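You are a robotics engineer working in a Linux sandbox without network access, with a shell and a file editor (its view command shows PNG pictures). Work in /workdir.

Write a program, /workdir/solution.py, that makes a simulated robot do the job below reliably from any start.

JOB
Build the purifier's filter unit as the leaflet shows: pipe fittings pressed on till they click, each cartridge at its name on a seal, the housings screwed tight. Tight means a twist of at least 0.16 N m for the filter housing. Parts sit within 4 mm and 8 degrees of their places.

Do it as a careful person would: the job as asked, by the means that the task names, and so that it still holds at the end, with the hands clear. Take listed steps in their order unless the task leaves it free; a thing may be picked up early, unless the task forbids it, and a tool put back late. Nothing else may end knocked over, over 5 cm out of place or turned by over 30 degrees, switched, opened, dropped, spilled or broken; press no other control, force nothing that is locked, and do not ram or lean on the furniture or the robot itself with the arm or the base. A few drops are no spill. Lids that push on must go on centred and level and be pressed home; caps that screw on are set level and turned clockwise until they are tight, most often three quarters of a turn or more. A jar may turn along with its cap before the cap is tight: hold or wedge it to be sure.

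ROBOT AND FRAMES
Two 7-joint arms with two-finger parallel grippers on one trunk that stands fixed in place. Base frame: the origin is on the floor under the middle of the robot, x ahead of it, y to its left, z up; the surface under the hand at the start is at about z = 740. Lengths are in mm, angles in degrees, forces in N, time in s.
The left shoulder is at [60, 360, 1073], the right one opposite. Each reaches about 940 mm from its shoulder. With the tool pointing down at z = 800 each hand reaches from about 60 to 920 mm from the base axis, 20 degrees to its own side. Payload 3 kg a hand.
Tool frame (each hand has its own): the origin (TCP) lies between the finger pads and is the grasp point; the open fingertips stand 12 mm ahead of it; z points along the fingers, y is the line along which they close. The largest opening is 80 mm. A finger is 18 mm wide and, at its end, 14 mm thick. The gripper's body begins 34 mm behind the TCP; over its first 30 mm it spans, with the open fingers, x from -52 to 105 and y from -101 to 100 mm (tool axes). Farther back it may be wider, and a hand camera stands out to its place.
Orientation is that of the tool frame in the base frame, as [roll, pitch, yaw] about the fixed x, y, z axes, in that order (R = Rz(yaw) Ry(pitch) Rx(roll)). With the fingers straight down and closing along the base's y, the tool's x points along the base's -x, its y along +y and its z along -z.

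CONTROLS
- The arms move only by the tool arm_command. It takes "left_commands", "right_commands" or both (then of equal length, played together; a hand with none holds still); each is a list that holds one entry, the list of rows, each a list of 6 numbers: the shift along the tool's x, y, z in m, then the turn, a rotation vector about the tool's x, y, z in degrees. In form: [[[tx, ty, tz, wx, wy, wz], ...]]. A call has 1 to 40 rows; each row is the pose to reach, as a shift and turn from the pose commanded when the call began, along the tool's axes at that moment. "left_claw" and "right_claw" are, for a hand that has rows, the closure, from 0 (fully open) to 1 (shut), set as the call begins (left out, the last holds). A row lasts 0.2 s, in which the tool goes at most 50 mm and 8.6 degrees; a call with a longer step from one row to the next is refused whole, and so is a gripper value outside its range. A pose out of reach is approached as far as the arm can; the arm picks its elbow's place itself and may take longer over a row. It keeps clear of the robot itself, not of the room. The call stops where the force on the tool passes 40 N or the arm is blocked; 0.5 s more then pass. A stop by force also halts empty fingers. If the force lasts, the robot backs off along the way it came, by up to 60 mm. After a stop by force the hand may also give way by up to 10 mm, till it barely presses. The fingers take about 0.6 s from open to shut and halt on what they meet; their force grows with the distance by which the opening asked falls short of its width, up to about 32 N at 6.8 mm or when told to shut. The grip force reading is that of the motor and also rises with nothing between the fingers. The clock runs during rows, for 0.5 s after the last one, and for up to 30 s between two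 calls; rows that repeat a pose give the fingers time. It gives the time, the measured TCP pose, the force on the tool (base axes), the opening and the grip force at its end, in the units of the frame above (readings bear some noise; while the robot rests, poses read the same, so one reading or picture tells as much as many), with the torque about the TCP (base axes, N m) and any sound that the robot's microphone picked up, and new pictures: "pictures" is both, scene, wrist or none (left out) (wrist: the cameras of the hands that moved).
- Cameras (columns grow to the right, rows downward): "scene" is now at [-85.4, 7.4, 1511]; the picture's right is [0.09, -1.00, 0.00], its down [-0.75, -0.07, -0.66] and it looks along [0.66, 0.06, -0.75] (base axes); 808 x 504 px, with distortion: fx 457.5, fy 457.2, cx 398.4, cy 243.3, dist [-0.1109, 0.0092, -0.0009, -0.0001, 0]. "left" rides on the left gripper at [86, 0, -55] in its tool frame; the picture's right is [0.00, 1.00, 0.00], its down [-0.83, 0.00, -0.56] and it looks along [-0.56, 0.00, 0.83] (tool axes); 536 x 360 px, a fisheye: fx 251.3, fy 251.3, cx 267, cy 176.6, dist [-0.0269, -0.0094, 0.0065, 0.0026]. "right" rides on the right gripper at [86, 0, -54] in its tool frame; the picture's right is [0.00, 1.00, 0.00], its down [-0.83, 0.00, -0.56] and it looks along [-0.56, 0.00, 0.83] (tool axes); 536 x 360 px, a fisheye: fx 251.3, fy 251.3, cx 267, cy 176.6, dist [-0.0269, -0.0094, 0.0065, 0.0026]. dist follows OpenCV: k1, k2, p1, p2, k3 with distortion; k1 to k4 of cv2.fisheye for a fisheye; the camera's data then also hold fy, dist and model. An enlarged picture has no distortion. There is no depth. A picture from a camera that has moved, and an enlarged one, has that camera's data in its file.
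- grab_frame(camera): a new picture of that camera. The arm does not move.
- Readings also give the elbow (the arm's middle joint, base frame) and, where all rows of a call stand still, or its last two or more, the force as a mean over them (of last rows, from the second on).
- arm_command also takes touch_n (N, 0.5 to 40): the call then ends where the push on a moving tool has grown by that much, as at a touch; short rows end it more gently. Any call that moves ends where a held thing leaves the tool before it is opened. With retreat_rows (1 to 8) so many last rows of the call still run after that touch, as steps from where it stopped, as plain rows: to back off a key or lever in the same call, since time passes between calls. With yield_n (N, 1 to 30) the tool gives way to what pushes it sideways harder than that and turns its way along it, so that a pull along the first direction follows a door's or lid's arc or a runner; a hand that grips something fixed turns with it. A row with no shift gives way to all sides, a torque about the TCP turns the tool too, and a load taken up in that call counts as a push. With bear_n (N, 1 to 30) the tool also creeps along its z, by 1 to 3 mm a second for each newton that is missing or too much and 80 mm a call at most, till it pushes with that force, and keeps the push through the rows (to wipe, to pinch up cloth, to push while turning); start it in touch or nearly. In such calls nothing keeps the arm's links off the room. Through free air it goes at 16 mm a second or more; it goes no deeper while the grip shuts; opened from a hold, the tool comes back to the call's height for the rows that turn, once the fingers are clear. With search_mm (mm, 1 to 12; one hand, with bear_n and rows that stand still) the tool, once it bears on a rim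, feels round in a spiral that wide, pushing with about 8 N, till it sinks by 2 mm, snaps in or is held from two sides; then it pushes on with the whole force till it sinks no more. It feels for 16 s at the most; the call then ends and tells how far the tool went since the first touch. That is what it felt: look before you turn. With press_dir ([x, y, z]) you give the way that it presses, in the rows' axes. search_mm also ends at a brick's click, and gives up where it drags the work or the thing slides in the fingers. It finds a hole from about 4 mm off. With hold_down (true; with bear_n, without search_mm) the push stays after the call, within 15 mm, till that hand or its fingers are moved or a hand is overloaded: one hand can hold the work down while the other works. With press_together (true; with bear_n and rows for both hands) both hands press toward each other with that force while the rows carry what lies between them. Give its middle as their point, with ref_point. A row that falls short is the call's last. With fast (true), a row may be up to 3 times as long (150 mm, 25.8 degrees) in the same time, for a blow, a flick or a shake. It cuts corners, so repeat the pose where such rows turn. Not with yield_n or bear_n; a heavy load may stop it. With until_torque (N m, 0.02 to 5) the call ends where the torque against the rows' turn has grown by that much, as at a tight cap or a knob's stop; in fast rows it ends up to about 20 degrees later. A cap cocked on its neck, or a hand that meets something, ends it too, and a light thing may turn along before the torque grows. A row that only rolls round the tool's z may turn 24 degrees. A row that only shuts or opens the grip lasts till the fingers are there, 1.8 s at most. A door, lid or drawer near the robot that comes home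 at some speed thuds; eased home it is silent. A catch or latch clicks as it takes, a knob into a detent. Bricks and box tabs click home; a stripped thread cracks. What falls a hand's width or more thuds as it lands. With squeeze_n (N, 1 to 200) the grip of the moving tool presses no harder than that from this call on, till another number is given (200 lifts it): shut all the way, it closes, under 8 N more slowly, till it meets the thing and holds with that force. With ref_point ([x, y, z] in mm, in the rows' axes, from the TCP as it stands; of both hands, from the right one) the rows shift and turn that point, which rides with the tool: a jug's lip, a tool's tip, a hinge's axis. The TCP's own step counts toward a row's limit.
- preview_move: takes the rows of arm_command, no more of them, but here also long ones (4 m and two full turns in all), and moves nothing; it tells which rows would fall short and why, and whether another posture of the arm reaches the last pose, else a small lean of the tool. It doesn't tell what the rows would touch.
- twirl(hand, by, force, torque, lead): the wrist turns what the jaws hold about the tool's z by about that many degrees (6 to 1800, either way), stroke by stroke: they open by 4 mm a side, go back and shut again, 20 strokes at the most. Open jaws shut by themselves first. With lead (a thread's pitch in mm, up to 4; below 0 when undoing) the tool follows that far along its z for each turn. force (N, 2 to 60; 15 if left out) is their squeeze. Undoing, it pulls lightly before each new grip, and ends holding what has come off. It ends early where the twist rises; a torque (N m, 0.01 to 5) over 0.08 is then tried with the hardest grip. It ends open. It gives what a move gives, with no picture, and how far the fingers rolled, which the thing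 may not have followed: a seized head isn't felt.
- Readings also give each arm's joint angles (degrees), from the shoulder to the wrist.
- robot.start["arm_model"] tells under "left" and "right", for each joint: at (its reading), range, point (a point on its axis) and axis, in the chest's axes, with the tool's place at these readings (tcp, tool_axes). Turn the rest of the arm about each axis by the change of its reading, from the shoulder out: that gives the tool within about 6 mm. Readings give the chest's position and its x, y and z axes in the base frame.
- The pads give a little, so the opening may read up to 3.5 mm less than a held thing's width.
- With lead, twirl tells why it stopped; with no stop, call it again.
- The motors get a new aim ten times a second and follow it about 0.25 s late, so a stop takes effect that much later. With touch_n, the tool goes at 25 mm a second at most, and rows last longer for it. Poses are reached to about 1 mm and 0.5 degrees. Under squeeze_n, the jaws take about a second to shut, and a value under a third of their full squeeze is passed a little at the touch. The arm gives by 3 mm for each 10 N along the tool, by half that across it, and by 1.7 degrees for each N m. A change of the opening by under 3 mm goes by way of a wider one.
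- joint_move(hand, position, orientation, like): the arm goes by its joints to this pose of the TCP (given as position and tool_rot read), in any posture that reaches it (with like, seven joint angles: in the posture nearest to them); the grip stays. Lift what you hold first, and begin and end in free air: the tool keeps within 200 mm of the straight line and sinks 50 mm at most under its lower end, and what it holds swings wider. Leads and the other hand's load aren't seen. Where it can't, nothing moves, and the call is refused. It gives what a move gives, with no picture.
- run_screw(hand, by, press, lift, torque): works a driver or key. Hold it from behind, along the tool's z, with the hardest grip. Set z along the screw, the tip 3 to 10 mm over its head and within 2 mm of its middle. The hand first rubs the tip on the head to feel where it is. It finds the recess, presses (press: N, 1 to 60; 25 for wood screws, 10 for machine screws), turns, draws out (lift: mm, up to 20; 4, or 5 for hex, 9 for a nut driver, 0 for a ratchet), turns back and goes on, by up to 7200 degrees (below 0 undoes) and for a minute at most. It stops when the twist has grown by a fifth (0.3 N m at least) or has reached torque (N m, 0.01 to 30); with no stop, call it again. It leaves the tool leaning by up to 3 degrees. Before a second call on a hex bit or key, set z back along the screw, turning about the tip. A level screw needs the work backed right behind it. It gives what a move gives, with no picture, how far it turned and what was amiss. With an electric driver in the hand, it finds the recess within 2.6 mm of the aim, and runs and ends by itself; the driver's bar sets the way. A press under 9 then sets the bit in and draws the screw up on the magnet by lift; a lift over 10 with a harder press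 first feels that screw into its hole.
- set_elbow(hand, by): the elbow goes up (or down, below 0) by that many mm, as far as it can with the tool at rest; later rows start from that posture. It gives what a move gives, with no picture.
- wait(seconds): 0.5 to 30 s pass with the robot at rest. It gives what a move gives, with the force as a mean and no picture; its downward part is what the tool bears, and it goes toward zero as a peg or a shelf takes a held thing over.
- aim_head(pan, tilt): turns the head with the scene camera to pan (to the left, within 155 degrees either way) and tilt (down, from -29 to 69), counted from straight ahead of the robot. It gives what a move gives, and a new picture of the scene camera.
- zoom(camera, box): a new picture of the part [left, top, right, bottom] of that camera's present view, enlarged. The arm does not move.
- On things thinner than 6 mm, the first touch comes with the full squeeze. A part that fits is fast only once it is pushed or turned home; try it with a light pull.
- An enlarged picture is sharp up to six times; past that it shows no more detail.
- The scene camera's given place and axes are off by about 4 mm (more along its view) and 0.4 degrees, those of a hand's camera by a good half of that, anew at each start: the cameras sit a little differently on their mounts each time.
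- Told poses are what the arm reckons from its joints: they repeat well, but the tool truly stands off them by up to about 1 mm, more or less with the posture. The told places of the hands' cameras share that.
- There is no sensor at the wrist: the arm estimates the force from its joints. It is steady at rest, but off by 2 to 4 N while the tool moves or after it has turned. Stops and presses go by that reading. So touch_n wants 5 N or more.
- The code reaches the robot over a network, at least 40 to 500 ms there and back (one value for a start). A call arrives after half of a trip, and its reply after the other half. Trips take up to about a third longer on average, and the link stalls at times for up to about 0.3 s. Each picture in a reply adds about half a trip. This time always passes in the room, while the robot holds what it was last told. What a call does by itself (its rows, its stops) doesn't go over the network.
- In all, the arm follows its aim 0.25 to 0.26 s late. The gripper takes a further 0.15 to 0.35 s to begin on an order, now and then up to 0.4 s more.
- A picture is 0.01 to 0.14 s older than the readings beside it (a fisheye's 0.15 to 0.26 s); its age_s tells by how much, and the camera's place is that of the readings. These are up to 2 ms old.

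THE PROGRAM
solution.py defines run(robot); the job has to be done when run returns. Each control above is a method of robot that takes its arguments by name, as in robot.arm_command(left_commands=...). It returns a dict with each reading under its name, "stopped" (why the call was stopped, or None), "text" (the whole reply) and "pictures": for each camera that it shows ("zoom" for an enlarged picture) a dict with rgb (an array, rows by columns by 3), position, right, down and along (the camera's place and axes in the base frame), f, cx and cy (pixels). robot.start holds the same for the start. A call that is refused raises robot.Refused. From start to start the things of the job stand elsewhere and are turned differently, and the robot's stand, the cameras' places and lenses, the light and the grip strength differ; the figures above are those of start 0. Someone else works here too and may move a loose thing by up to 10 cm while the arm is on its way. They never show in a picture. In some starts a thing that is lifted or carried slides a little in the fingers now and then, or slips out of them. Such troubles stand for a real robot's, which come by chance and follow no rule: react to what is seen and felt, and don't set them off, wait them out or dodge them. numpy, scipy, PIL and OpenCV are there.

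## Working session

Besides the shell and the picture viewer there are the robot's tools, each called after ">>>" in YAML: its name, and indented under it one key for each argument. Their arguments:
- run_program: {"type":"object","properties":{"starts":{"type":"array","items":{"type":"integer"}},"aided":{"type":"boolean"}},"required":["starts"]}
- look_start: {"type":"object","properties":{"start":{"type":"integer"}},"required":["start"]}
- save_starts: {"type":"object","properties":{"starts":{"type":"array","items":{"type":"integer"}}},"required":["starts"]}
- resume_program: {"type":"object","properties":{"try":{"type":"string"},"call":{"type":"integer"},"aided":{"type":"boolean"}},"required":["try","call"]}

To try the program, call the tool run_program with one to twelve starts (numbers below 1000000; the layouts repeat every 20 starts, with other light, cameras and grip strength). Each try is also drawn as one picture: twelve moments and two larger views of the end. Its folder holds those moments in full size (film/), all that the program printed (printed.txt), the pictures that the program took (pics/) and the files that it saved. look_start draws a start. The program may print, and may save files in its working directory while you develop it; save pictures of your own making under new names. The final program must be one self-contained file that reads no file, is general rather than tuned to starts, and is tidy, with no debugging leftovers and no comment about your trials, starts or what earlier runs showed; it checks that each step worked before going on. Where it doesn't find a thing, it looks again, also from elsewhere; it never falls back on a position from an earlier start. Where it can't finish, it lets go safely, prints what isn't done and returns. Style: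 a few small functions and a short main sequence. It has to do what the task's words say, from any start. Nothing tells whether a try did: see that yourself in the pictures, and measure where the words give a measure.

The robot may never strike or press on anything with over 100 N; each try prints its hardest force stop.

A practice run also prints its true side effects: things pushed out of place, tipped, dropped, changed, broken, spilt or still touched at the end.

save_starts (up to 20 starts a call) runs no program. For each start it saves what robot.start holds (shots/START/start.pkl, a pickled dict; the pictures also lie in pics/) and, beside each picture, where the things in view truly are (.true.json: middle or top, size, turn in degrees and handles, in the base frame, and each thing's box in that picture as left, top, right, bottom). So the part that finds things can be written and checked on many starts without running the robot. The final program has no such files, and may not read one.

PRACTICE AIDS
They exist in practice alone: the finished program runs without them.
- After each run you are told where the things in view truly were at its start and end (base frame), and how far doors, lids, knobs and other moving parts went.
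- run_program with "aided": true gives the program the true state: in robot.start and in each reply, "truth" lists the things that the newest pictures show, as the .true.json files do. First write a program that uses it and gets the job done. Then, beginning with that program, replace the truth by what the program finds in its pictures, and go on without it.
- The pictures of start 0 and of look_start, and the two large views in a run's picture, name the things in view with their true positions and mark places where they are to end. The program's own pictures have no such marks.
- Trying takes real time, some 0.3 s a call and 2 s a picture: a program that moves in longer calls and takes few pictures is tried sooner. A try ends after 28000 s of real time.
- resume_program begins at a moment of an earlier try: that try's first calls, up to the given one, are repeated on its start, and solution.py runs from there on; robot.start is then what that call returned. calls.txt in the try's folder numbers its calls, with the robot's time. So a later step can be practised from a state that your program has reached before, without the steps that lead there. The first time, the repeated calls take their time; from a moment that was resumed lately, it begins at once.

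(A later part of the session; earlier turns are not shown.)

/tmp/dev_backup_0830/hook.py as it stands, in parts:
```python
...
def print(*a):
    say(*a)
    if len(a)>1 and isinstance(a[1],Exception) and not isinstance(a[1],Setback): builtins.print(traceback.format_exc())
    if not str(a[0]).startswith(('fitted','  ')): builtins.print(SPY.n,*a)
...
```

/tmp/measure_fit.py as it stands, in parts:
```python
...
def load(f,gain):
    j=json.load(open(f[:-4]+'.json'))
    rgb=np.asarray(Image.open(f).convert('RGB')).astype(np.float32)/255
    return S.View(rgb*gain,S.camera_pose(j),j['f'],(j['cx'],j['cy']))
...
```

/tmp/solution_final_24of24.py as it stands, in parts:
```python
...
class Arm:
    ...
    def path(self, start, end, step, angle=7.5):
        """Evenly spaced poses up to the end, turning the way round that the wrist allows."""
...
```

View /workdir/runs/032_start710/film.png

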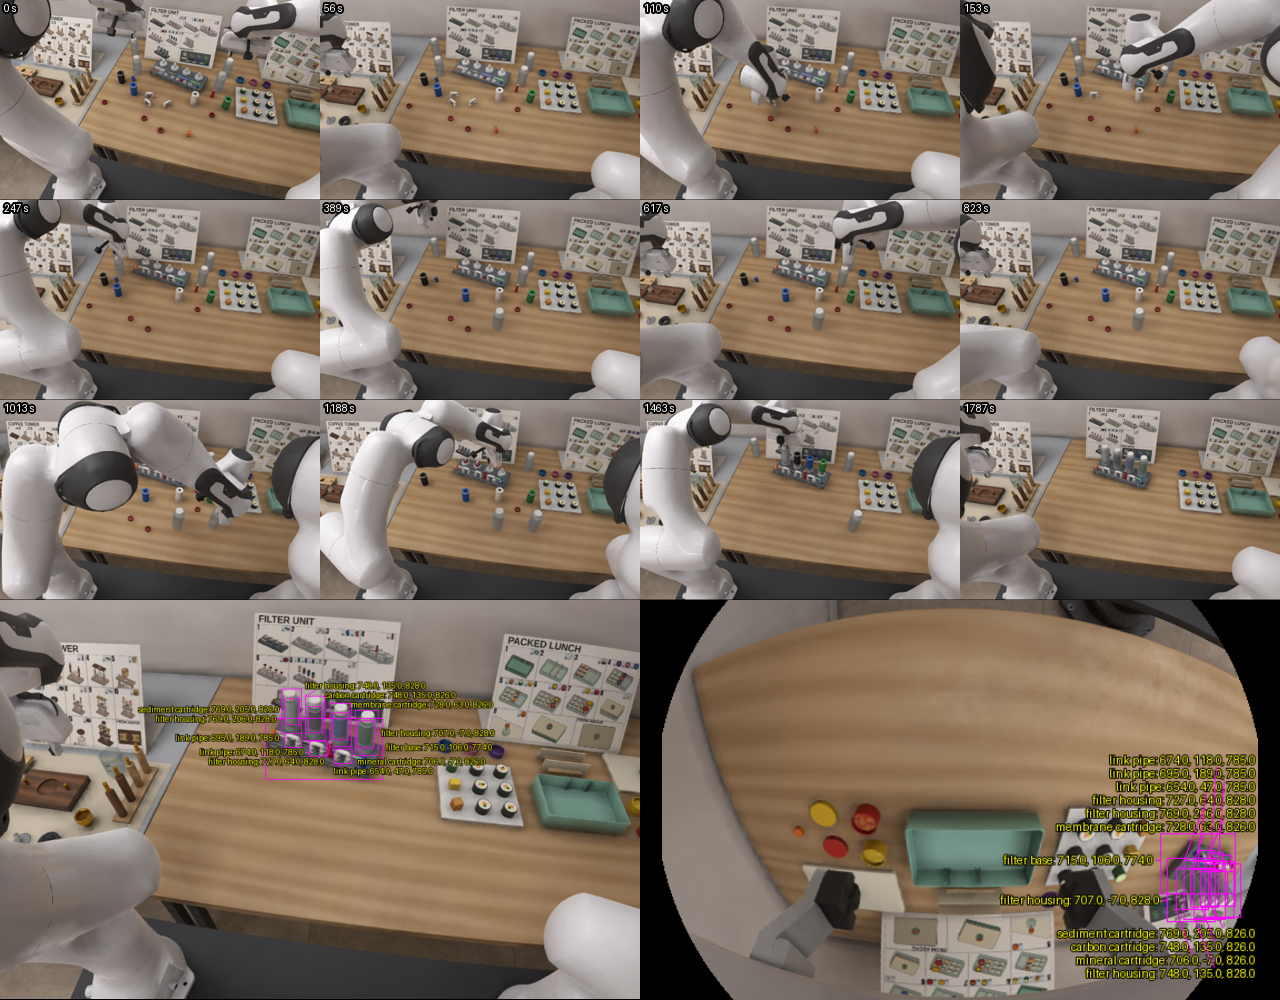

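```bash
cd /workdir; cat runs/032_start710/printed.txt | head -30; sed -n 1,330p runs/032_start710/calls.txt | cut -c1-150 | awk 'NR>110' | head -230; ls runs/032_start710/pics | wc -l
```

```text
fitted: link pipe
fitted: link pipe
fitted: link pipe
fitted: orange elbow
setback: the blue elbow is not where it was
setback: the blue elbow is not where it was
setback: the blue elbow is not where it was
setback: the blue elbow is not where it was
setback: the blue elbow is not where it was
setback: the blue elbow is not where it was
fitted: blue elbow
fitted: restrictor
fitted: seal
fitted: seal
fitted: seal
fitted: seal
fitted: sediment cartridge
fitted: carbon cartridge
fitted: membrane cartridge
fitted: mineral cartridge
the housing bears a twist of 0.28 N m
fitted: housing
the housing bears a twist of 0.61 N m
fitted: housing
the housing bears a twist of 0.43 N m
fitted: housing
the housing bears a twist of 0.57 N m
fitted: housing
111 222.5 s zoom
112 224.0 s arm_command
113 225.7 s arm_command
114 225.9 s zoom
115 227.1 s arm_command
116 229.4 s arm_command
117 231.3 s arm_command
118 233.0 s arm_command
119 234.1 s arm_command
120 235.5 s arm_command
121 236.6 s arm_command
122 236.8 s zoom
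123 238.2 s arm_command
124 239.9 s arm_command
125 240.1 s preview_move
126 240.6 s preview_move
127 243.9 s arm_command
128 244.1 s zoom
129 245.6 s arm_command
130 246.7 s arm_command
131 246.8 s zoom
132 248.3 s arm_command
133 250.0 s arm_command
134 251.8 s arm_command
135 253.2 s arm_command
136 258.1 s arm_command
137 258.3 s zoom
138 259.7 s arm_command
139 261.0 s arm_command
140 261.2 s zoom
141 262.5 s arm_command
142 264.2 s arm_command
143 266.0 s arm_command
144 267.5 s arm_command
145 267.7 s zoom
146 274.1 s arm_command
147 276.2 s arm_command
148 276.4 s preview_move
149 276.9 s preview_move
150 281.7 s arm_command
151 281.9 s zoom
152 283.4 s arm_command
153 286.7 s arm_command
154 286.9 s zoom
155 288.1 s arm_command
156 289.8 s arm_command
157 291.0 s arm_command
158 292.5 s arm_command
159 295.2 s arm_command
160 295.4 s zoom
161 296.6 s arm_command
162 297.9 s arm_command
163 298.1 s zoom
164 299.3 s arm_command
165 300.9 s arm_command
166 302.2 s arm_command
167 303.7 s arm_command
168 303.8 s zoom
169 304.2 s preview_move
170 307.7 s arm_command
171 307.9 s zoom
172 309.3 s arm_command
173 313.8 s arm_command
174 314.0 s zoom
175 315.3 s arm_command
176 317.6 s arm_command
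177 322.3 s arm_command
178 323.3 s arm_command
179 323.5 s zoom
180 327.9 s preview_move
181 333.2 s arm_command
182 333.3 s zoom
183 334.8 s arm_command
184 339.5 s arm_command
185 339.6 s zoom
186 341.2 s arm_command
187 343.5 s arm_command
188 348.2 s arm_command
189 348.4 s zoom
190 353.9 s preview_move
191 359.2 s arm_command
192 360.2 s arm_command
193 360.4 s zoom
194 361.9 s arm_command
195 366.6 s arm_command
196 366.7 s zoom
197 368.1 s arm_command
198 370.4 s arm_command
199 375.1 s arm_command
200 375.2 s zoom
201 388.9 s arm_command
202 389.1 s zoom
203 400.3 s arm_command
204 405.9 s arm_command
205 406.7 s arm_command
206 406.9 s zoom
207 416.8 s arm_command
208 417.7 s arm_command
209 423.0 s arm_command
210 423.2 s zoom
211 430.0 s arm_command
212 430.2 s zoom
213 441.4 s arm_command
214 441.6 s zoom
215 450.8 s arm_command
216 450.9 s zoom
217 459.9 s arm_command
218 460.8 s arm_command
219 466.3 s arm_command
220 467.2 s arm_command
221 467.4 s zoom
222 478.5 s arm_command
223 479.6 s arm_command
224 479.8 s zoom
225 490.7 s arm_command
226 492.5 s arm_command
227 498.0 s arm_command
228 499.9 s arm_command
229 500.1 s zoom
230 503.4 s preview_move
231 508.9 s arm_command
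232 509.0 s zoom
233 510.5 s arm_command
234 515.0 s arm_command
235 515.1 s zoom
236 516.7 s arm_command
237 519.0 s arm_command
238 523.7 s arm_command
239 523.9 s zoom
240 537.0 s arm_command
241 538.1 s arm_command
242 538.2 s zoom
243 549.6 s arm_command
244 550.7 s arm_command
245 556.2 s arm_command
246 557.1 s arm_command
247 557.2 s zoom
248 567.4 s arm_command
249 568.3 s arm_command
250 573.6 s arm_command
251 573.8 s zoom
252 581.0 s arm_command
253 581.2 s zoom
254 592.3 s arm_command
255 592.5 s zoom
256 601.5 s arm_command
257 601.6 s zoom
258 610.6 s arm_command
259 611.5 s arm_command
260 617.0 s arm_command
261 617.9 s arm_command
262 618.1 s zoom
263 629.2 s arm_command
264 629.4 s zoom
265 640.7 s arm_command
266 642.6 s arm_command
267 648.1 s arm_command
268 650.0 s arm_command
269 650.2 s zoom
270 653.1 s preview_move
271 658.8 s arm_command
272 659.0 s zoom
273 660.5 s arm_command
274 665.0 s arm_command
275 665.1 s zoom
276 666.5 s arm_command
277 668.8 s arm_command
278 673.4 s arm_command
279 673.6 s zoom
280 687.2 s arm_command
281 687.4 s zoom
282 698.6 s arm_command
283 704.1 s arm_command
284 705.0 s arm_command
285 705.2 s zoom
286 715.3 s arm_command
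287 716.1 s arm_command
288 721.4 s arm_command
289 721.6 s zoom
290 728.7 s arm_command
291 728.9 s zoom
292 739.7 s arm_command
293 739.9 s zoom
294 749.0 s arm_command
295 749.2 s zoom
296 758.2 s arm_command
297 759.0 s arm_command
298 760.5 s joint_move
299 766.0 s arm_command
300 766.8 s arm_command
301 767.0 s zoom
302 778.0 s arm_command
303 779.1 s arm_command
304 779.3 s zoom
305 790.5 s arm_command
306 792.3 s arm_command
307 797.8 s arm_command
308 799.7 s arm_command
309 799.9 s zoom
310 802.9 s preview_move
311 808.4 s arm_command
312 808.5 s zoom
313 810.0 s arm_command
314 814.5 s arm_command
315 814.6 s zoom
316 816.2 s arm_command
317 818.5 s arm_command
318 823.1 s arm_command
319 824.2 s arm_command
320 824.4 s zoom
321 837.6 s arm_command
322 838.7 s arm_command
323 838.9 s zoom
324 850.0 s arm_command
325 851.0 s arm_command
326 856.5 s arm_command
327 857.4 s arm_command
328 857.6 s zoom
329 867.3 s arm_command
330 868.2 s arm_command
346
```

```bash
cd /workdir; ls runs/032_start710/pics | grep png | sort -n | awk '{printf "%s ", $0}'; echo; python - <<'E'
import glob,os,json
from PIL import Image, ImageDraw
fs=sorted(glob.glob('runs/032_start710/pics/*zoom.png'),key=lambda f:int(os.path.basename(f).split('_')[0]))
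for f in fs[28:100]:
    j=json.load(open(f[:-4]+'.json'))
    print(os.path.basename(f),[round(v) for v in j['position']],[round(v,2) for v in j['along']],round(j['f']))
E
cat dev/p5*.py | head -330
```

```text
000_left.png 000_right.png 000_scene.png 004_scene.png 005_zoom.png 006_scene.png 009_zoom.png 015_zoom.png 019_zoom.png 020_zoom.png 025_zoom.png 029_zoom.png 036_zoom.png 040_zoom.png 050_zoom.png 057_zoom.png 061_zoom.png 070_zoom.png 073_zoom.png 082_zoom.png 093_zoom.png 097_zoom.png 104_zoom.png 107_zoom.png 116_zoom.png 125_zoom.png 129_zoom.png 137_zoom.png 140_zoom.png 149_zoom.png 155_zoom.png 159_zoom.png 165_zoom.png 169_zoom.png 174_zoom.png 181_zoom.png 184_zoom.png 191_zoom.png 194_zoom.png 199_zoom.png 203_zoom.png 206_zoom.png 211_zoom.png 215_zoom.png 218_zoom.png 223_zoom.png 227_zoom.png 231_zoom.png 235_zoom.png 238_zoom.png 242_zoom.png 247_zoom.png 249_zoom.png 252_zoom.png 254_zoom.png 260_zoom.png 263_zoom.png 269_zoom.png 272_zoom.png 275_zoom.png 280_zoom.png 283_zoom.png 289_zoom.png 293_zoom.png 296_zoom.png 298_zoom.png 300_zoom.png 306_zoom.png 308_zoom.png 314_zoom.png 317_zoom.png 320_zoom.png 324_zoom.png 327_zoom.png 331_zoom.png 335_zoom.png 338_zoom.png 340_zoom.png 342_zoom.png 348_zoom.png 352_zoom.png 357_zoom.png 360_zoom.png 363_zoom.png 369_zoom.png 372_zoom.png 377_zoom.png 382_zoom.png 384_zoom.png 386_zoom.png 389_zoom.png 396_zoom.png 398_zoom.png 403_zoom.png 406_zoom.png 410_zoom.png 416_zoom.png 419_zoom.png 427_zoom.png 433_zoom.png 436_zoom.png 443_zoom.png 446_zoom.png 451_zoom.png 458_zoom.png 461_zoom.png 467_zoom.png 470_zoom.png 479_zoom.png 486_zoom.png 489_zoom.png 495_zoom.png 498_zoom.png 505_zoom.png 511_zoom.png 514_zoom.png 520_zoom.png 523_zoom.png 530_zoom.png 535_zoom.png 538_zoom.png 546_zoom.png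 549_zoom.png 556_zoom.png 563_zoom.png 566_zoom.png 572_zoom.png 575_zoom.png 583_zoom.png 591_zoom.png 594_zoom.png 600_zoom.png 603_zoom.png 610_zoom.png 615_zoom.png 618_zoom.png 625_zoom.png 628_zoom.png 635_zoom.png 640_zoom.png 643_zoom.png 649_zoom.png 652_zoom.png 659_zoom.png 664_zoom.png 667_zoom.png 673_zoom.png 677_zoom.png 684_zoom.png 689_zoom.png 692_zoom.png 698_zoom.png 701_zoom.png 708_zoom.png 738_zoom.png 741_zoom.png 744_zoom.png 751_zoom.png 754_zoom.png 761_zoom.png 791_zoom.png 794_zoom.png 797_zoom.png 803_zoom.png 806_zoom.png 813_zoom.png 843_zoom.png 849_zoom.png 852_zoom.png 858_zoom.png 862_zoom.png 869_zoom.png 895_zoom.png 
169_zoom.png [390, 76, 926] [0.01, -0.56, -0.83] 411
174_zoom.png [390, 76, 942] [0.01, -0.57, -0.82] 560
181_zoom.png [473, 368, 946] [0.4, -0.4, -0.83] 312
184_zoom.png [473, 367, 882] [0.4, -0.4, -0.83] 621
191_zoom.png [478, 235, 880] [0.28, -0.49, -0.82] 258
194_zoom.png [479, 234, 870] [0.28, -0.49, -0.83] 400
199_zoom.png [477, 234, 887] [0.29, -0.49, -0.82] 599
203_zoom.png [591, 424, 943] [0.25, -0.51, -0.82] 307
206_zoom.png [589, 422, 850] [0.26, -0.5, -0.83] 764
211_zoom.png [-86, 11, 1508] [0.64, 0.09, -0.77] 750
215_zoom.png [601, 424, 945] [0.2, -0.53, -0.83] 307
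218_zoom.png [597, 426, 849] [0.21, -0.52, -0.83] 750
223_zoom.png [-85, 11, 1508] [0.64, 0.09, -0.77] 747
227_zoom.png [601, 423, 945] [0.2, -0.53, -0.83] 307
231_zoom.png [597, 425, 850] [0.21, -0.52, -0.83] 750
235_zoom.png [-86, 11, 1508] [0.64, 0.09, -0.77] 747
238_zoom.png [818, 492, 1044] [0.0, -0.56, -0.83] 296
242_zoom.png [817, -382, 1045] [-0.0, 0.56, -0.83] 274
247_zoom.png [733, 405, 1044] [0.56, -0.0, -0.83] 785
249_zoom.png [598, 491, 1045] [0.0, -0.56, -0.83] 329
252_zoom.png [514, -94, 1044] [0.56, -0.0, -0.83] 364
254_zoom.png [817, 220, 1044] [-0.0, 0.56, -0.83] 1376
260_zoom.png [596, -181, 1045] [-0.0, 0.56, -0.83] 299
263_zoom.png [902, -195, 1045] [-0.56, -0.01, -0.83] 334
269_zoom.png [904, 205, 1044] [-0.56, -0.0, -0.83] 316
272_zoom.png [591, 422, 944] [0.26, -0.5, -0.83] 309
275_zoom.png [588, 422, 850] [0.26, -0.5, -0.83] 764
280_zoom.png [-85, 11, 1508] [0.64, 0.09, -0.77] 747
283_zoom.png [819, 491, 1044] [-0.0, -0.56, -0.83] 294
289_zoom.png [817, -381, 1044] [-0.0, 0.56, -0.83] 274
293_zoom.png [733, 406, 1044] [0.56, -0.0, -0.83] 787
296_zoom.png [599, 492, 1045] [-0.0, -0.56, -0.83] 321
298_zoom.png [513, -95, 1044] [0.56, 0.0, -0.83] 386
300_zoom.png [819, 220, 1044] [-0.0, 0.56, -0.83] 1380
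306_zoom.png [596, -182, 1044] [-0.0, 0.57, -0.82] 304
308_zoom.png [902, -196, 1044] [-0.57, 0.0, -0.82] 335
314_zoom.png [903, 206, 1044] [-0.56, -0.01, -0.83] 316
317_zoom.png [604, 429, 944] [0.17, -0.54, -0.83] 309
320_zoom.png [601, 428, 850] [0.18, -0.53, -0.83] 756
324_zoom.png [-85, 11, 1508] [0.64, 0.09, -0.77] 747
327_zoom.png [818, 492, 1043] [-0.0, -0.57, -0.82] 295
331_zoom.png [816, -381, 1045] [0.0, 0.56, -0.83] 275
335_zoom.png [732, 405, 1045] [0.56, 0.0, -0.83] 846
338_zoom.png [598, 492, 1044] [0.0, -0.56, -0.83] 320
340_zoom.png [513, -94, 1044] [0.56, -0.0, -0.83] 398
342_zoom.png [816, 220, 1044] [-0.0, 0.56, -0.83] 1376
348_zoom.png [596, -182, 1046] [-0.0, 0.56, -0.83] 301
352_zoom.png [902, -195, 1045] [-0.56, -0.0, -0.83] 335
357_zoom.png [905, 206, 1044] [-0.57, -0.01, -0.82] 317
360_zoom.png [603, 429, 944] [0.18, -0.54, -0.83] 307
363_zoom.png [602, 428, 849] [0.18, -0.53, -0.83] 758
369_zoom.png [-85, 11, 1508] [0.64, 0.09, -0.77] 747
372_zoom.png [819, 492, 1044] [-0.0, -0.56, -0.83] 295
377_zoom.png [816, -381, 1045] [0.0, 0.56, -0.83] 273
382_zoom.png [732, 405, 1044] [0.56, -0.01, -0.83] 785
384_zoom.png [598, 491, 1044] [-0.0, -0.56, -0.83] 319
386_zoom.png [513, -94, 1045] [0.56, -0.01, -0.83] 388
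389_zoom.png [818, 220, 1044] [-0.0, 0.56, -0.83] 1376
396_zoom.png [597, -182, 1044] [-0.01, 0.56, -0.83] 301
398_zoom.png [902, -196, 1045] [-0.56, -0.0, -0.83] 334
403_zoom.png [904, 206, 1044] [-0.56, -0.01, -0.83] 316
406_zoom.png [602, 428, 945] [0.18, -0.53, -0.83] 309
410_zoom.png [604, 429, 850] [0.16, -0.54, -0.83] 764
416_zoom.png [554, 17, 885] [0.54, -0.16, -0.82] 259
419_zoom.png [553, 18, 871] [0.54, -0.16, -0.83] 497
427_zoom.png [552, 17, 881] [0.55, -0.16, -0.82] 630
433_zoom.png [675, -30, 944] [-0.01, -0.56, -0.83] 299
436_zoom.png [675, -31, 938] [-0.0, -0.57, -0.82] 593
443_zoom.png [401, -85, 935] [-0.0, -0.56, -0.83] 259
446_zoom.png [401, -84, 925] [-0.0, -0.57, -0.82] 407
451_zoom.png [401, -83, 943] [-0.0, -0.57, -0.82] 562
458_zoom.png [614, -179, 946] [-0.0, 0.56, -0.83] 304


# ---------------------------------------------------------------- the arms

class Setback(Exception):
    """A step did not work out; the work goes on after a new look."""


def rows_from(start, poses):
    """The poses as command rows, each turn counted on from the one before."""
    rows, last = [], np.zeros(3)
    for step in (inverse(start) @ pose for pose in poses):
        short = rotvec(step)
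        long = short * (1 - 360 / max(np.linalg.norm(short), 1e-6))
        last = min(short, long, key=lambda way: np.linalg.norm(way - last))
        rows.append([*(step[:3, 3] / 1000), *last])
    return np.round(rows, 6).tolist()


class Arm:
    def __init__(self, robot, side):
        self.robot, self.side, self.reply = robot, side, robot.start
        self.outward = 1 if side == 'left' else -1
        self.shoulder = np.array([60, 360 * self.outward, 1073])
        self.home = shift(330, 600 * self.outward, 1050) @ pointing_down()
        self.camera, self.heard = Camera(robot, side), ''
        self.load, self.width = None, 0.0
        self.eye = inverse(self.pose) @ camera_pose(self.camera.lens)

    @property
    def pose(self):
        pose = shift(*self.reply[self.side + '_position'])
        angles = self.reply[self.side + '_tool_rot']
        pose[:3, :3] = Rotation.from_euler('xyz', angles, degrees=True).as_matrix()
        return pose

    @property
    def yaw(self):
        return bearing(self.pose[:, 1]) - 90

    @property
    def gap(self):
        return self.reply[self.side + '_finger_gap']

    @property
    def torque(self):
        return self.reply[self.side + '_moment'][2]

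    @property
    def grip(self):
        return Grip(inverse(self.load.pose), self.width)

    def holds(self):
        return self.gap > 4

    def clicked(self):
        return self.heard.rfind('snap') > self.heard.rfind('pop')

    def screens(self):
        hand = [(finger_shape(round(self.gap)), self.pose), (PALM, self.pose)]
        return hand + ([(self.load.kind.shape, self.pose @ self.load.pose)] if self.load else [])

    def wrist(self, pose, swivel=0):
        """Where the wrist stands for this tool pose, if it is swung so far about the tool's axis."""
        axis = pose[:3, 2]
        point = pose[:3, 3] - 207 * axis
        side = np.cross(point - self.shoulder, axis)
        offset = np.cos(np.radians(swivel)) * np.cross(axis, side) + np.sin(np.radians(swivel)) * side
        return point - 88 * offset / np.linalg.norm(side)

    def stretch(self, pose):
        return np.linalg.norm(self.wrist(pose) - self.shoulder)

    def middle_yaw(self, pose):
        """The yaw that leaves the last joint in the middle of its range at this place."""
        return bearing(pose[:3, 3] - self.shoulder) - 45 * self.outward

    def twist(self, pose):
        return wrap(bearing(pose[:3, 1]) - 90 - self.middle_yaw(pose))

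    def reaches(self, pose, spare=0):
        return 280 < self.stretch(pose) < 726 - spare and abs(self.twist(pose)) < 152 - spare

    def path(self, start, end, step, angle=7.5):
        """Evenly spaced poses up to the end, turning the way round that the wrist allows."""
        first, last = (self.middle_yaw(pose) + self.twist(pose) for pose in (start, end))
        lean = rotvec(inverse(turn(z=-first) @ start) @ turn(z=-last) @ end)
        way = end[:3, 3] - start[:3, 3]
        count = max(np.linalg.norm(way) / step, (abs(last - first) + np.linalg.norm(lean)) / angle)
        poses = []
        for share in np.linspace(0, 1, int(count) + 2)[1:]:
            poses.append(turn(z=share * (last - first)) @ start @ turn(*(share * lean)))
            poses[-1][:3, 3] = start[:3, 3] + share * way
        return poses

    def can_follow(self, waypoints):
        """Asks the robot whether the arm could go through these poses."""
        poses = [pose for start, end in zip([self.pose] + waypoints, waypoints)
                 for pose in self.path(start, end, 500, 60)]
        reply = self.robot.preview_move(**{self.side + '_commands': [rows_from(self.pose, poses)]})
        return 'every row is in reach' in reply['text']

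    def follow(self, poses, gap=None, **options):
        """Goes through the poses; returns why the arm stopped early, or None."""
        if gap is not None:
            options[self.side + '_claw'] = float(np.clip(1 - gap / 80, 0, 1))
        for first in range(0, len(poses), 24):
            rows = rows_from(self.pose, poses[first:first + 24])
            self.reply = self.robot.arm_command(**{self.side + '_commands': [rows]}, **options)
            self.heard += ' '.join(re.findall('heard:.*', self.reply['text']))
            if self.reply['stopped']:
                break
        return self.reply['stopped']

    def go(self, *waypoints, step=45, **options):
        """Goes through the waypoints and makes sure that it got there."""
        for _ in range(4):
            poses = [pose for start, end in zip((self.pose,) + waypoints, waypoints)
                     for pose in self.path(start, end, step)]
            if self.follow(poses + poses[-1:], **options):
                raise Setback(self.reply['stopped'])
            waypoints, miss = waypoints[-1:], inverse(self.pose) @ waypoints[-1]
            if np.linalg.norm(miss[:3, 3]) < 2 and np.linalg.norm(rotvec(miss)) < 1.5:
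                return
        raise Setback('the arm fell short')

    def feel(self, goal, force=7):
        """Goes slowly toward the goal until it touches something; says whether it did."""
        return bool(self.follow(self.path(self.pose, goal, 5), touch_n=force))

    def press(self, force, rows=6, **options):
        """Pushes straight down with this force."""
        down = (-self.pose[2, :3]).tolist()
        return self.follow([self.pose] * rows, bear_n=force, press_dir=down, **options)

    def roll(self, angle, step, **options):
        """Turns the hand about its own axis, clockwise as seen from behind it."""
        angles = np.linspace(0, angle, int(abs(angle) / step) + 2)[1:]
        return self.follow([self.pose @ turn(z=share) for share in angles], **options)

    def askew(self):
        """Whether the elbow has wandered aside, which brings the shoulder near its limits."""
        return abs(self.reply[self.side + '_joint angles'][2]) > 40

    def unwind(self):
        """Takes up the posture of the start again; the tool ends where it is."""
        self.reply = self.robot.joint_move(
            hand=self.side, position=self.reply[self.side + '_position'],
            orientation=self.reply[self.side + '_tool_rot'],
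            like=self.robot.start[self.side + '_joint angles'])

    def set_gap(self, gap):
        self.follow([self.pose], gap=gap)

    def squeeze(self):
        """Shuts the fingers; a stop by force halts them, so they are told again."""
        for _ in range(3):
            if not self.follow([self.pose], gap=0):
                return
        raise Setback('the fingers do not shut')

    def look(self, points):
        """An enlarged picture that holds these points."""
        lens, local = self.camera.lens, apply(inverse(self.pose @ self.eye), points)
        off = np.hypot(local[:, :1], local[:, 1:2]) + 1e-6
        pixels = lens['f'] * np.arctan2(off, local[:, 2:]) * local[:, :2] / off
        half = np.clip(np.ptp(pixels, axis=0).max() / 2 + 12, 45, 165)
        middle = (pixels.min(0) + pixels.max(0)) / 2 + (lens['cx'], lens['cy'])
        middle = np.clip(middle, half, np.array(lens['rgb'].shape[1::-1]) - half)
        return self.camera.take(np.r_[middle - half, middle + half]).placed(self.pose @ self.eye)

    def calibrate(self):
        """Finds the camera's true place on the open hand; returns the wide view that it used."""
        view = self.look(apply(self.pose, block([10], [-62, 62], [-20, 90])))
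        self.eye = shift(*mount_error(view.placed(self.eye), 80)) @ self.eye
        return view.placed(self.pose @ self.eye)
```

```bash
cd /workdir; wc -l dev/p*.py; grep -n "^def \|^class \|^    def " solution.py | awk -F'[(:]' '{printf "%s:%s; ", $1, $2}'; echo; grep -n "not where it was" solution.py
```

```text
  275 dev/p1_geometry.py
  225 dev/p2_vision.py
  181 dev/p3_finding.py
  226 dev/p4_world.py
  176 dev/p5_arm.py
  224 dev/p6_planning.py
  143 dev/p7_work.py
  279 dev/p8_handling.py
  160 dev/p9_steps.py
 1889 total
22:def shift; 28:def turn; 35:def raised; 40:def inverse; 44:def apply; 48:def rotvec; 52:def bearing; 56:def wrap; 60:def apart; 65:def standing; 70:def pointing_down; 77:def ring; 82:def lathe; 87:def block; 91:def rectangle; 95:class Shape; 98:    def __init__; 106:    def depth; 110:    def grid; 115:    def core; 123:    def skin; 130:    def hides; 144:def corners; 148:def lowest; 152:def resting; 158:def socket; 162:def link_shape; 169:def elbow_shape; 177:def finger_shape; 219:class Grip; 227:class Kind; 244:def across; 248:def on_pins; 252:def on_posts; 283:class View; 286:    def __init__; 290:    def placed; 293:    def shrunk; 297:    def project; 301:    def scale; 305:    def holds; 308:    def shows; 313:    def colours; 332:    def tones; 338:    def edges; 347:def camera_pose; 354:class Camera; 357:    def __init__; 361:    def take; 373:def sample; 381:def unhidden; 392:def along_loop; 404:def outline; 428:def find_edges; 446:def fit; 482:def mount_error; 508:def highest; 513:def leading; 518:def table_grid; 523:def coarse; 528:def doubled; 533:def likeness; 544:def in_sight; 548:def guess_base; 565:def best_shift; 572:def find_leaflet; 583:def scan; 601:def peaks; 610:def refine; 623:def find_standing; 636:def coloured; 643:def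 novelty; 645:    def strokes; 653:def guess_fallen; 666:def find_fallen; 687:class Part; 695:    def middle; 699:    def astray; 705:class Guess; 712:def leaning; 718:def settled; 727:def overlap; 737:class World; 740:    def __init__; 748:    def loose; 751:    def things; 756:    def missing; 760:    def forget; 764:    def doubt; 770:    def intrusion; 773:    def move_base; 779:    def fit_base; 792:    def find_base; 797:    def track_base; 801:    def map_table; 810:    def cell; 814:    def skyline; 823:    def changes; 832:    def ground; 840:    def discover; 855:    def relocate; 873:    def review; 884:    def add_guesses; 898:    def settle_guess; 912:class Setback; 916:def rows_from; 927:class Arm; 928:    def __init__; 938:    def pose; 945:    def yaw; 949:    def gap; 953:    def torque; 957:    def grip; 960:    def holds; 963:    def clicked; 966:    def screens; 970:    def wrist; 978:    def stretch; 981:    def middle_yaw; 985:    def twist; 988:    def reaches; 991:    def path; 1003:    def can_follow; 1010:    def follow; 1022:    def go; 1034:    def feel; 1038:    def press; 1043:    def roll; 1048:    def askew; 1052:    def unwind; 1059:    def set_gap; 1062:    def squeeze; 1069:    def look; 1079:    def calibrate; 1094:class Stance; 1102:class Plan; 1112:def upright_grips; 1122:def holds_on; 1144:def fallen_grips; 1156:def landings; 1174:def onto; 1179:def onto_table; 1185:def hover_height; 1191:def limbs; 1200:def room; 1205:def rate; 1236:def cheapest; 1240:def best_goal; 1249:def plan_move; 1266:def free_spots; 1283:def passing_height; 1285:    def bodies; 1299:def route; 1312:def around; 1316:class Bench; 1319:    def __init__; 1324:    def park; 1331:    def travel; 1335:    def overview; 1345:    def first_survey; 1370:    def viewpoints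; 1382:    def sweep; 1403:    def circle; 1420:    def follow_up; 1431:    def find_all; 1455:def close_in; 1481:def pick_up; 1490:def measure_load; 1500:    def settle; 1517:def check_base; 1528:def line_up; 1535:    def place; 1554:def let_go; 1566:def put_down; 1572:def drag_base; 1588:def recover; 1607:def best_plan; 1618:def clear_plan; 1631:def set_aside; 1635:    def plans; 1654:def pull_base; 1664:    def plans; 1680:def restore_order; 1694:def upright_arms; 1700:def fetch_base; 1702:    def within_reach; 1712:def plan_fitting; 1716:    def plans; 1737:def push_on; 1739:    def is_down; 1751:def click_home; 1767:def is_seated; 1774:def install; 1796:def stroke; 1813:def turn_till_tight; 1825:def screw_tight; 1849:def persist; 1866:def withdraw; 1876:def run; 
1465:            raise Setback(f'the {kind.name} is not where it was')
1525:    raise Setback('the base is not where it was')
1585:        raise Setback('the base is not where it was')
```

```bash
cd /workdir; sed -n 500,910p solution.py
```

```text
    return PAD_CORNER * [1, 0, 1] - view.eye - size * (np.mean(pads, 0) - view.eye)


# ---------------------------------------------------------------- finding things

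ON_TABLE = [6, 6, 0, 0, 0, 8]


def highest(scored):
    """The (score, pose) pair with the highest score."""
    return max(scored, key=lambda entry: entry[0])


def leading(scored, count):
    """The poses of the (score, pose) pairs with the highest scores."""
    return [pose for _, pose in sorted(scored, key=lambda entry: -entry[0])[:count]]


def table_grid(middle, half, spacing):
    steps = np.arange(-half, half + 0.1, spacing)
    return block(middle[0] + steps, middle[1] + steps, [TABLE])


def coarse(view, point, scale=0.8):
    """The view shrunk to no more than so many pixels a mm."""
    return view.shrunk(min(1.0, scale / view.scale(point)))


def doubled(normals):
    """Directions with their angles doubled, so that opposite ones agree."""
    return np.c_[normals[:, 0] ** 2 - normals[:, 1] ** 2, 2 * normals.prod(1)]


def likeness(view, shape, colour, pose, offsets=np.zeros((1, 3)), screens=()):
    """How well the picture shows the shape at the pose moved by each offset, from 0 to 1."""
    points, normals = outline(view, shape, pose, shape.radius / 12, screens)
    core = apply(pose, shape.core)
    core = core[unhidden(view, core, screens)]
    if len(points) < 8 or len(core) < 8:
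        return np.zeros(len(offsets))
    edges = (sample(view.edges, view.project(points + offsets[:, None])) * doubled(normals)).sum(2).mean(1)
    return edges * np.minimum(view.shows(colour, core + offsets[:, None]).mean(1) / 0.7, 1)


def in_sight(view, shape, pose, screens):
    return unhidden(view, apply(pose, shape.core), screens).mean()


def guess_base(view):
    """The poses at which the picture best shows the base's coloured labels and rings."""
    marks = [(colour, block(x + np.linspace(-28, 28, 7), LABEL_ROW + np.array([-7, 0, 7]), [DECK]))
             for colour, x in (('blue', POSTS[2]), ('green', POSTS[3]))]
    marks += [(colour, ring(6, DECK, x, PIN_ROW, 8))
              for colour, x in (('orange', -132), ('red', 37), ('blue', 132))]
    spots, tries = table_grid((650, 0), 550, 4), []
    for colour, label in marks[:2]:
        seeds = spots[view.shows(colour, spots[:, None] + [0, 0, DECK])[:, 0] > 0.4]
        for yaw in range(0, 360, 3) if len(seeds) else ():
            frame = turn(z=yaw) @ shift(*-label.mean(0)[:2])
            score = sum(np.minimum(view.shows(c, apply(frame, p) + seeds[:, None]).mean(1), 0.6)
                        for c, p in marks)
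            tries.append((score.max(), shift(*seeds[score.argmax()]) @ frame))
    return leading(tries, 6)


def best_shift(view, shape, colour, pose, half, screens=()):
    """The pose moved over the table by up to so far, to where the picture best shows the shape."""
    offsets = table_grid((0, 0), half, 2) * [1, 1, 0]
    score = likeness(coarse(view, pose[:3, 3]), shape, colour, pose, offsets, screens)
    return shift(*offsets[score.argmax()]) @ pose


def find_leaflet(view, base):
    """The leaflet that stands behind the base."""
    view, offsets = coarse(view, base[:3, 3], 0.4), table_grid((0, 0), 130, 4) * [1, 1, 0]
    tries = []
    for yaw in range(-30, 31, 2):
        pose = shift(*base[:3, 3]) @ turn(z=yaw) @ shift(170)
        score = likeness(view, LEAFLET, 'white', pose, offsets)
        tries.append((score.max(), shift(*offsets[score.argmax()]) @ pose))
    return fit([(view, LEAFLET)], highest(tries)[1], ON_TABLE, 8)[0]


def scan(views, kind, attitudes, spots, screens=(), detail=0.8):
    """For each spot, the likeness and the pose of the attitude that suits the pictures best."""
    scores, poses = np.zeros(len(spots)), np.zeros((len(spots), 4, 4))
    if not len(spots):
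        return scores, poses
    views = [coarse(view, spots.mean(0), detail) for view in views]
    tiles = np.unique((spots - spots.min(0)) // [60, 60, 200], axis=0, return_inverse=True)[1].ravel()
    for tile, attitude in product(set(tiles), attitudes):
        inside = np.flatnonzero(tiles == tile)
        middle = spots[inside].mean(0)
        score = np.mean([likeness(view, kind.shape, kind.colour, shift(*middle) @ attitude,
                                  spots[inside] - middle, screens) for view in views], 0)
        better = inside[score > scores[inside]]
        scores[inside], poses[better] = np.maximum(score, scores[inside]), attitude
    poses[:, :3, 3] += spots
    return scores, poses


def peaks(scores, poses, spots, count, spacing=16):
    """The poses with the best scores, one for each neighbourhood."""
    found, scores = [], scores.copy()
    while len(found) < count and scores.max(initial=0) > 0.2:
        found.append(poses[scores.argmax()])
        scores[np.linalg.norm(spots - spots[scores.argmax()], axis=1) < spacing] = 0
    return found


def refine(views, kind, pose, screens, spread=None, reach=3.0):
    """Fits a part near this pose, keeping its height and lean unless a spread is given.

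    Returns its likeness and its pose.
    """
    shape, spread = kind.shape, spread or [4, 4, 0, 0, 0, 12 if kind.period or pose[2, 2] < 0.9 else 0]
    sights = [(view, shape) for view in views]
    pose = fit(sights, pose, spread, reach, apply(pose, shape.centre), screens)[0]
    scores = [likeness(coarse(view, pose[:3, 3]), shape, kind.colour, pose, screens=screens)[0]
              * min(1.0, in_sight(view, shape, pose, screens) / 0.5) for view in views]
    return np.mean(scores), pose


def find_standing(view, kind, spots, screens, count):
    """The best (likeness, pose) pairs for parts of a kind standing at any of the table's spots."""
    shape, small = kind.shape, coarse(view, spots.mean(0))
    probes = [apply(turn(z=yaw), shape.core[:20]) for yaw in range(0, kind.period or 1, 45)]
    spots = spots[np.any([small.shows(kind.colour, spots[:, None] + p).mean(1) > 0.4 for p in probes], 0)]
    foot = ring(np.hypot(*shape.corners[:, :2].T).max() + 8, count=12)
    spots = spots[small.shows('wood', spots[:, None] + foot).mean(1) > 0.15]
    spots = spots[unhidden(small, spots + [0, 0, shape.top], screens)]
    attitudes = [turn(z=yaw) for yaw in range(0, kind.period or 1, 15)]
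    return [refine([view], kind, pose, screens)
            for pose in peaks(*scan([view], kind, attitudes, spots), spots, count)]


def coloured(views, kind, spots):
    """Those of the spots that have enough of the kind's colour around them in the pictures."""
    probes = np.random.default_rng(0).normal(0, kind.shape.radius / 5, (24, 3))
    shares = [view.shows(kind.colour, spots[:, None] + probes).mean(1) for view in views]
    return spots[np.median(shares, 0) > 0.2]


def novelty(view, shape, pose, things):
    """The share of the shape's outline that the outlines of these things do not account for."""
    def strokes(thing):
        points, normals = outline(view, *thing)
        return np.c_[view.project(points) / view.scale(pose[:3, 3]), 2 * doubled(normals)]

    gaps = cKDTree(np.vstack([strokes(thing) for thing in things])).query(strokes((shape, pose)))[0]
    return np.mean(gaps > 2.2) if len(gaps) else 0.0


def guess_fallen(view, kind, spots, screens):
    """The best (likeness, pose) pairs for a part that rests in any way on one of the spots."""
    shape, up = kind.shape, np.array([0, 0, kind.shape.high[1]])
    spots = coloured([view], kind, spots[view.holds(view.project(spots))] + up)
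    spots = spots[unhidden(view, spots + up, screens)] - up
    attitudes = [resting(shape, turn(z=yaw) @ turn(x=lean))
                 for lean in (0, 93, 180) + (-93,) * (kind.period == 360)
                 for yaw in range(0, 360 if lean % 180 else kind.period or 1, 12)]
    fits = [refine([view], kind, pose, screens, [5, 5, 5, 8, 8, 10], 2 + shape.radius / 15)
            for pose in peaks(*scan([view], kind, attitudes, spots, detail=22 / shape.radius), spots, 12)]
    return [(score * novelty(view, shape, pose, screens), pose) for score, pose in fits]


def find_fallen(views, kind, spots, guess, screens):
    """The likeness and pose of a part in any attitude, with its middle near one of the spots."""
    shape, spots = kind.shape, coloured(views, kind, spots)
    attitudes = [turn(z=yaw) @ turn(x=lean) @ turn(z=spin - yaw) @ shift(*-shape.centre)
                 for lean in range(0, 181, 18)
                 for yaw in np.linspace(0, 360, 1 + round(19 * np.sin(np.radians(lean))), endpoint=False)
                 for spin in range(0, kind.period or 1, 30)]
    seeds = peaks(*scan(views, kind, attitudes, spots, screens, 16 / shape.radius), spots, 8, 3)
    best = (0.0, guess)
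    for pose in seeds + [guess] + [seed @ shift(z=shape.top) @ turn(x=180) for seed in seeds[:3]]:
        for reach, rise in ((shape.radius / 5, 6), (shape.radius / 8, 6), (3, 0), (3, 0)):
            pose = shift(z=max(0, TABLE - lowest(shape, pose))) @ pose
            score, pose = refine(views, kind, pose, screens, [6, 6, rise, 15, 15, 15], reach)
        score *= np.mean([novelty(view, shape, pose, screens) for view in views])
        best = highest([best, (score, pose)])
    return best


# ---------------------------------------------------------------- what stands where

@dataclass(eq=False)
class Part:
    """A part with its pose; once fitted, also its seat in the base's frame and how far it is screwed on."""
    kind: Kind
    pose: np.ndarray
    seat: np.ndarray = None
    turned: float = 0.0

    @property
    def middle(self):
        return apply(self.pose, self.kind.shape.centre)

    @property
    def astray(self):
        """Whether it is neither fitted nor standing on the table."""
        return self.seat is None and not np.allclose(self.pose, standing(self.pose), atol=0.01)


@dataclass(eq=False)
class Guess:
    """A part as it may lie, with its likeness; the eye is known till it has had a close look."""
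    score: float
    part: Part
    eye: np.ndarray = None


def leaning(kind, pose):
    """The angle by which a part in this pose is off upright."""
    up = abs(pose[2, 2]) if kind.reversible else pose[2, 2]
    return np.degrees(np.arccos(np.clip(up, -1, 1)))


def settled(kind, pose, limit):
    """The pose made upright if it leans by less than the limit, and set on the table if near it."""
    if kind.reversible and pose[2, 2] < 0:
        pose = pose @ shift(z=kind.shape.top) @ turn(x=180)
    if leaning(kind, pose) > limit:
        return pose
    return standing(pose) if pose[2, 3] < TABLE + 20 else raised(standing(pose), pose[2, 3])


def overlap(shape, pose, other, place):
    """How deep the first shape reaches into the other; below zero if they stand apart."""
    distance = np.linalg.norm(apply(pose, shape.centre) - apply(place, other.centre))
    if distance > shape.radius + other.radius + 30:
        return -30.0
    points = apply(inverse(place) @ pose, shape.skin)
    near = np.all((points > other.low - 30) & (points < other.high + 30), 1)
    return other.depth(points[near]).max(initial=-30.0)


class World:
    """The base, the leaflet and the parts as they were last seen, and the table around them."""

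    def __init__(self):
        self.base, self.leaflet, self.carried = None, None, None
        self.parts, self.forgotten, self.waiting, self.bumps = [], [], [], []
        self.spots = table_grid((650, 0), 700, 10)
        self.side = int(len(self.spots) ** 0.5)
        self.clear = np.ones(len(self.spots), bool)
        self.setbacks, self.dice = 0, np.random.default_rng(0)

    def loose(self, kind=None):
        return [part for part in self.parts if part.seat is None and kind in (None, part.kind)]

    def things(self, *but):
        fixed = [(BASE, self.base), (LEAFLET, self.leaflet)]
        return [thing for thing in fixed if thing[1] is not None] + [
            (part.kind.shape, part.pose) for part in self.parts if part not in but]

    def missing(self):
        known = [part.kind for part in self.parts] + [self.carried]
        return [kind for kind in KINDS if known.count(kind) < len(kind.seats)]

    def forget(self, part):
        self.parts.remove(part)
        self.forgotten.append(part)

    def doubt(self, part):
        """What is taken off a likeness where such a part has been sought in vain before."""
        near = [old for old in self.forgotten
                if old.kind is part.kind and np.linalg.norm(old.middle - part.middle) < 12]
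        return 0.08 * min(len(near), 3)

    def intrusion(self, part, things):
        return max((overlap(part.kind.shape, part.pose, *thing) for thing in things), default=-30.0)

    def move_base(self, pose):
        self.base = pose
        for part in self.parts:
            if part.seat is not None:
                part.pose = pose @ part.seat

    def fit_base(self, view, screens, pose, reach, pivot=None):
        """Takes the base to be near this pose if the view bears that out."""
        screens = screens + [(part.kind.shape, part.pose if part.seat is None else pose @ part.seat)
                             for part in self.parts]
        pose = raised(pose, TABLE)
        if reach > 5:
            pose = best_shift(view, BASE, 'white', pose, reach, screens)
            pose = fit([(view, BASE)], pose, ON_TABLE, 6, screens=screens)[0]
        pose, support = fit([(view, BASE)], pose, [2, 2, 0.7, 0, 0, 1], 2.5, pivot, screens)
        if support > 0.6:
            self.move_base(pose)
        return support > 0.6

    def find_base(self, view, screens=()):
        if self.base is not None and self.fit_base(view, list(screens), self.base, 20):
            return True
        return any(self.fit_base(view, list(screens), pose, 8) for pose in guess_base(view))

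    def track_base(self, view, screens, pivot):
        """Learns the base's place from a close view, most exactly at the pivot; says whether it showed."""
        return self.fit_base(view, screens, self.base, 3, pivot) or self.find_base(view, screens)

    def map_table(self, view):
        """Marks the stretch of table around the base that bears nothing but the known things."""
        side = self.side
        bare = view.shows('wood', self.spots[:, None])[:, 0] > 0.5
        covered = view.holds(view.project(self.spots)) & ~unhidden(view, self.spots, self.things())
        known = ndimage.binary_dilation(covered.reshape(side, side)) | bare.reshape(side, side)
        patches = ndimage.label(ndimage.binary_opening(known, iterations=2))[0]
        self.clear = patches.ravel() == patches.ravel()[self.cell(self.base[None, :3, 3])]

    def cell(self, points):
        cells = np.clip(np.round((points - self.spots[0])[:, :2] / 10), 0, self.side - 1)
        return cells.astype(int) @ [self.side, 1]

    def skyline(self):
        """For each cell of the table, the height of the tallest thing on it or close by."""
        heights = np.where(self.clear, TABLE, TABLE + BOWL.top)
        for shape, pose in self.things():
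            if shape is not LEAFLET:
                points = apply(pose, shape.skin)
                np.maximum.at(heights, self.cell(points), points[:, 2])
        return ndimage.maximum_filter(heights.reshape(self.side, -1), 5).ravel()

    def changes(self, before, now):
        """The cells beyond the clear stretch in which something has turned up between two views."""
        points = self.spots[:, None] + block([-3, 3], [-3, 3], [10])
        old, new = (sample(view.tones, view.project(points)).mean(1) for view in (before, now))
        shown = unhidden(before, self.spots, []) & unhidden(now, self.spots, [])
        changed = shown & (np.linalg.norm(new - old, axis=1) > 0.12)
        changed = ndimage.binary_opening(changed.reshape(self.side, -1))
        return ndimage.binary_dilation(changed, iterations=2).ravel() & ~self.clear

    def ground(self, spacing, cells):
        """Spots where a part can come to rest: those in these cells and those on the base's deck."""
        spots = table_grid(self.base[:3, 3], 600, spacing)
        behind, beside, _ = apply(inverse(self.leaflet), spots).T
        spots = spots[(behind < -4) | (abs(beside) > 215)]
        depth = BASE.depth(apply(inverse(self.base), spots + [0, 0, 10]))
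        return spots[cells[self.cell(spots)] & (depth < -5)], spots[depth > -15] + [0, 0, DECK]

    def discover(self, view, screens):
        """Adds those of the missing parts that this view shows standing on the table."""
        spots = self.ground(2.5, self.clear)[0]
        spots = spots[view.holds(view.project(spots + [0, 0, 20]), -40)]
        for enough in (0.66, 0.58) if len(spots) else ():
            known = self.things() + screens
            found = [Guess(score, Part(kind, pose)) for kind in self.missing()
                     for score, pose in find_standing(view, kind, spots, known, len(kind.seats) + 3)]
            for guess in sorted(found, key=lambda guess: -guess.score):
                part, known = guess.part, self.things()
                if (guess.score - self.doubt(part) > enough and part.kind in self.missing()
                        and in_sight(view, part.kind.shape, part.pose, known + screens) > 0.4
                        and self.intrusion(part, known) < 1):
                    self.parts.append(part)

    def relocate(self, part, view, screens):
        """Looks for a loose part near its place and corrects that; returns the likeness.

        The known pose is kept against others that fit hardly better, and against distant views.
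        """
        kind, others = part.kind, self.things(part) + screens
        spots = table_grid((0, 0), 15, 2.5) * [1, 1, 0] + part.pose[:3, 3]
        attitudes = [turn(z=yaw) @ turn(*rotvec(part.pose)) for yaw in range(0, kind.period or 1, 15)]
        seeds = peaks(*scan([view], kind, attitudes, spots, others), spots, 1)
        seeds += [part.pose @ turn(z=180)] if kind.period == 360 else []
        rivals = [refine([view], kind, seed, others) for seed in seeds]
        score, pose = refine([view], kind, part.pose, others)
        score, pose = highest([(score, pose)] + [rival for rival in rivals if rival[0] > score + 0.05])
        blur = 8 if np.linalg.norm(view.eye - part.middle) > 550 else 0
        if score > 0.45 and apart(pose, part.pose) >= blur:
            part.pose = pose
        return score

    def review(self, view, screens, but=None):
        """Corrects the loose parts that this view shows well, and drops those that are gone."""
        for part in self.loose():
            sight = in_sight(view, part.kind.shape, part.pose, self.things(part) + screens)
            ray = view.eye - part.middle
            if part is not but and sight > 0.7 and ray[2] > 0.55 * np.linalg.norm(ray):
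                if self.relocate(part, view, screens) < 0.3 and sight > 0.85:
                    self.parts.remove(part)
        if self.missing():
            self.discover(view, screens)

    def add_guesses(self, guesses, view, screens, cells):
        """Adds to the guesses what this view suggests about missing parts that have fallen."""
        others = [(part.kind.shape, part.pose) for part in self.parts]
        for kind in self.missing():
            spots = np.vstack(self.ground(max(2.5, kind.shape.radius / 12), cells))
            for score, pose in guess_fallen(view, kind, spots, self.things() + screens):
                part = Part(kind, pose)
                guess = Guess(score - self.doubt(part), part, view.eye)
                rivals = [old for old in guesses if old.part.kind is kind
                          and np.linalg.norm(old.part.middle - part.middle) < 0.8 * kind.shape.radius]
                if (all(old.eye is not None and old.score < guess.score for old in rivals)
                        and self.intrusion(part, others) < 6):
                    guesses[:] = [old for old in guesses if old not in rivals] + [guess]

    def settle_guess(self, guess, views):
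        """Finds from close views how far along the line of sight a guessed part lies, and how."""
        kind, middle, step = guess.part.kind, guess.part.middle, guess.part.kind.shape.radius / 8
        ray = (guess.eye - middle) / (guess.eye - middle)[2]
        line = middle + np.outer(np.arange(TABLE + 5, TABLE + 120, step) - middle[2], ray)
        spots = (line[:, None] + block([-step, 0, step], [-step, 0, step], [0])).reshape(-1, 3)
        score, pose = find_fallen(views, kind, spots, guess.part.pose, self.things())
        guess.part, guess.eye = Part(kind, settled(kind, pose, 8)), None
        guess.score = score - self.doubt(guess.part)
        guess.score -= 0.03 * max(0, self.intrusion(guess.part, self.things()) - 6)


# ---------------------------------------------------------------- the arms
```

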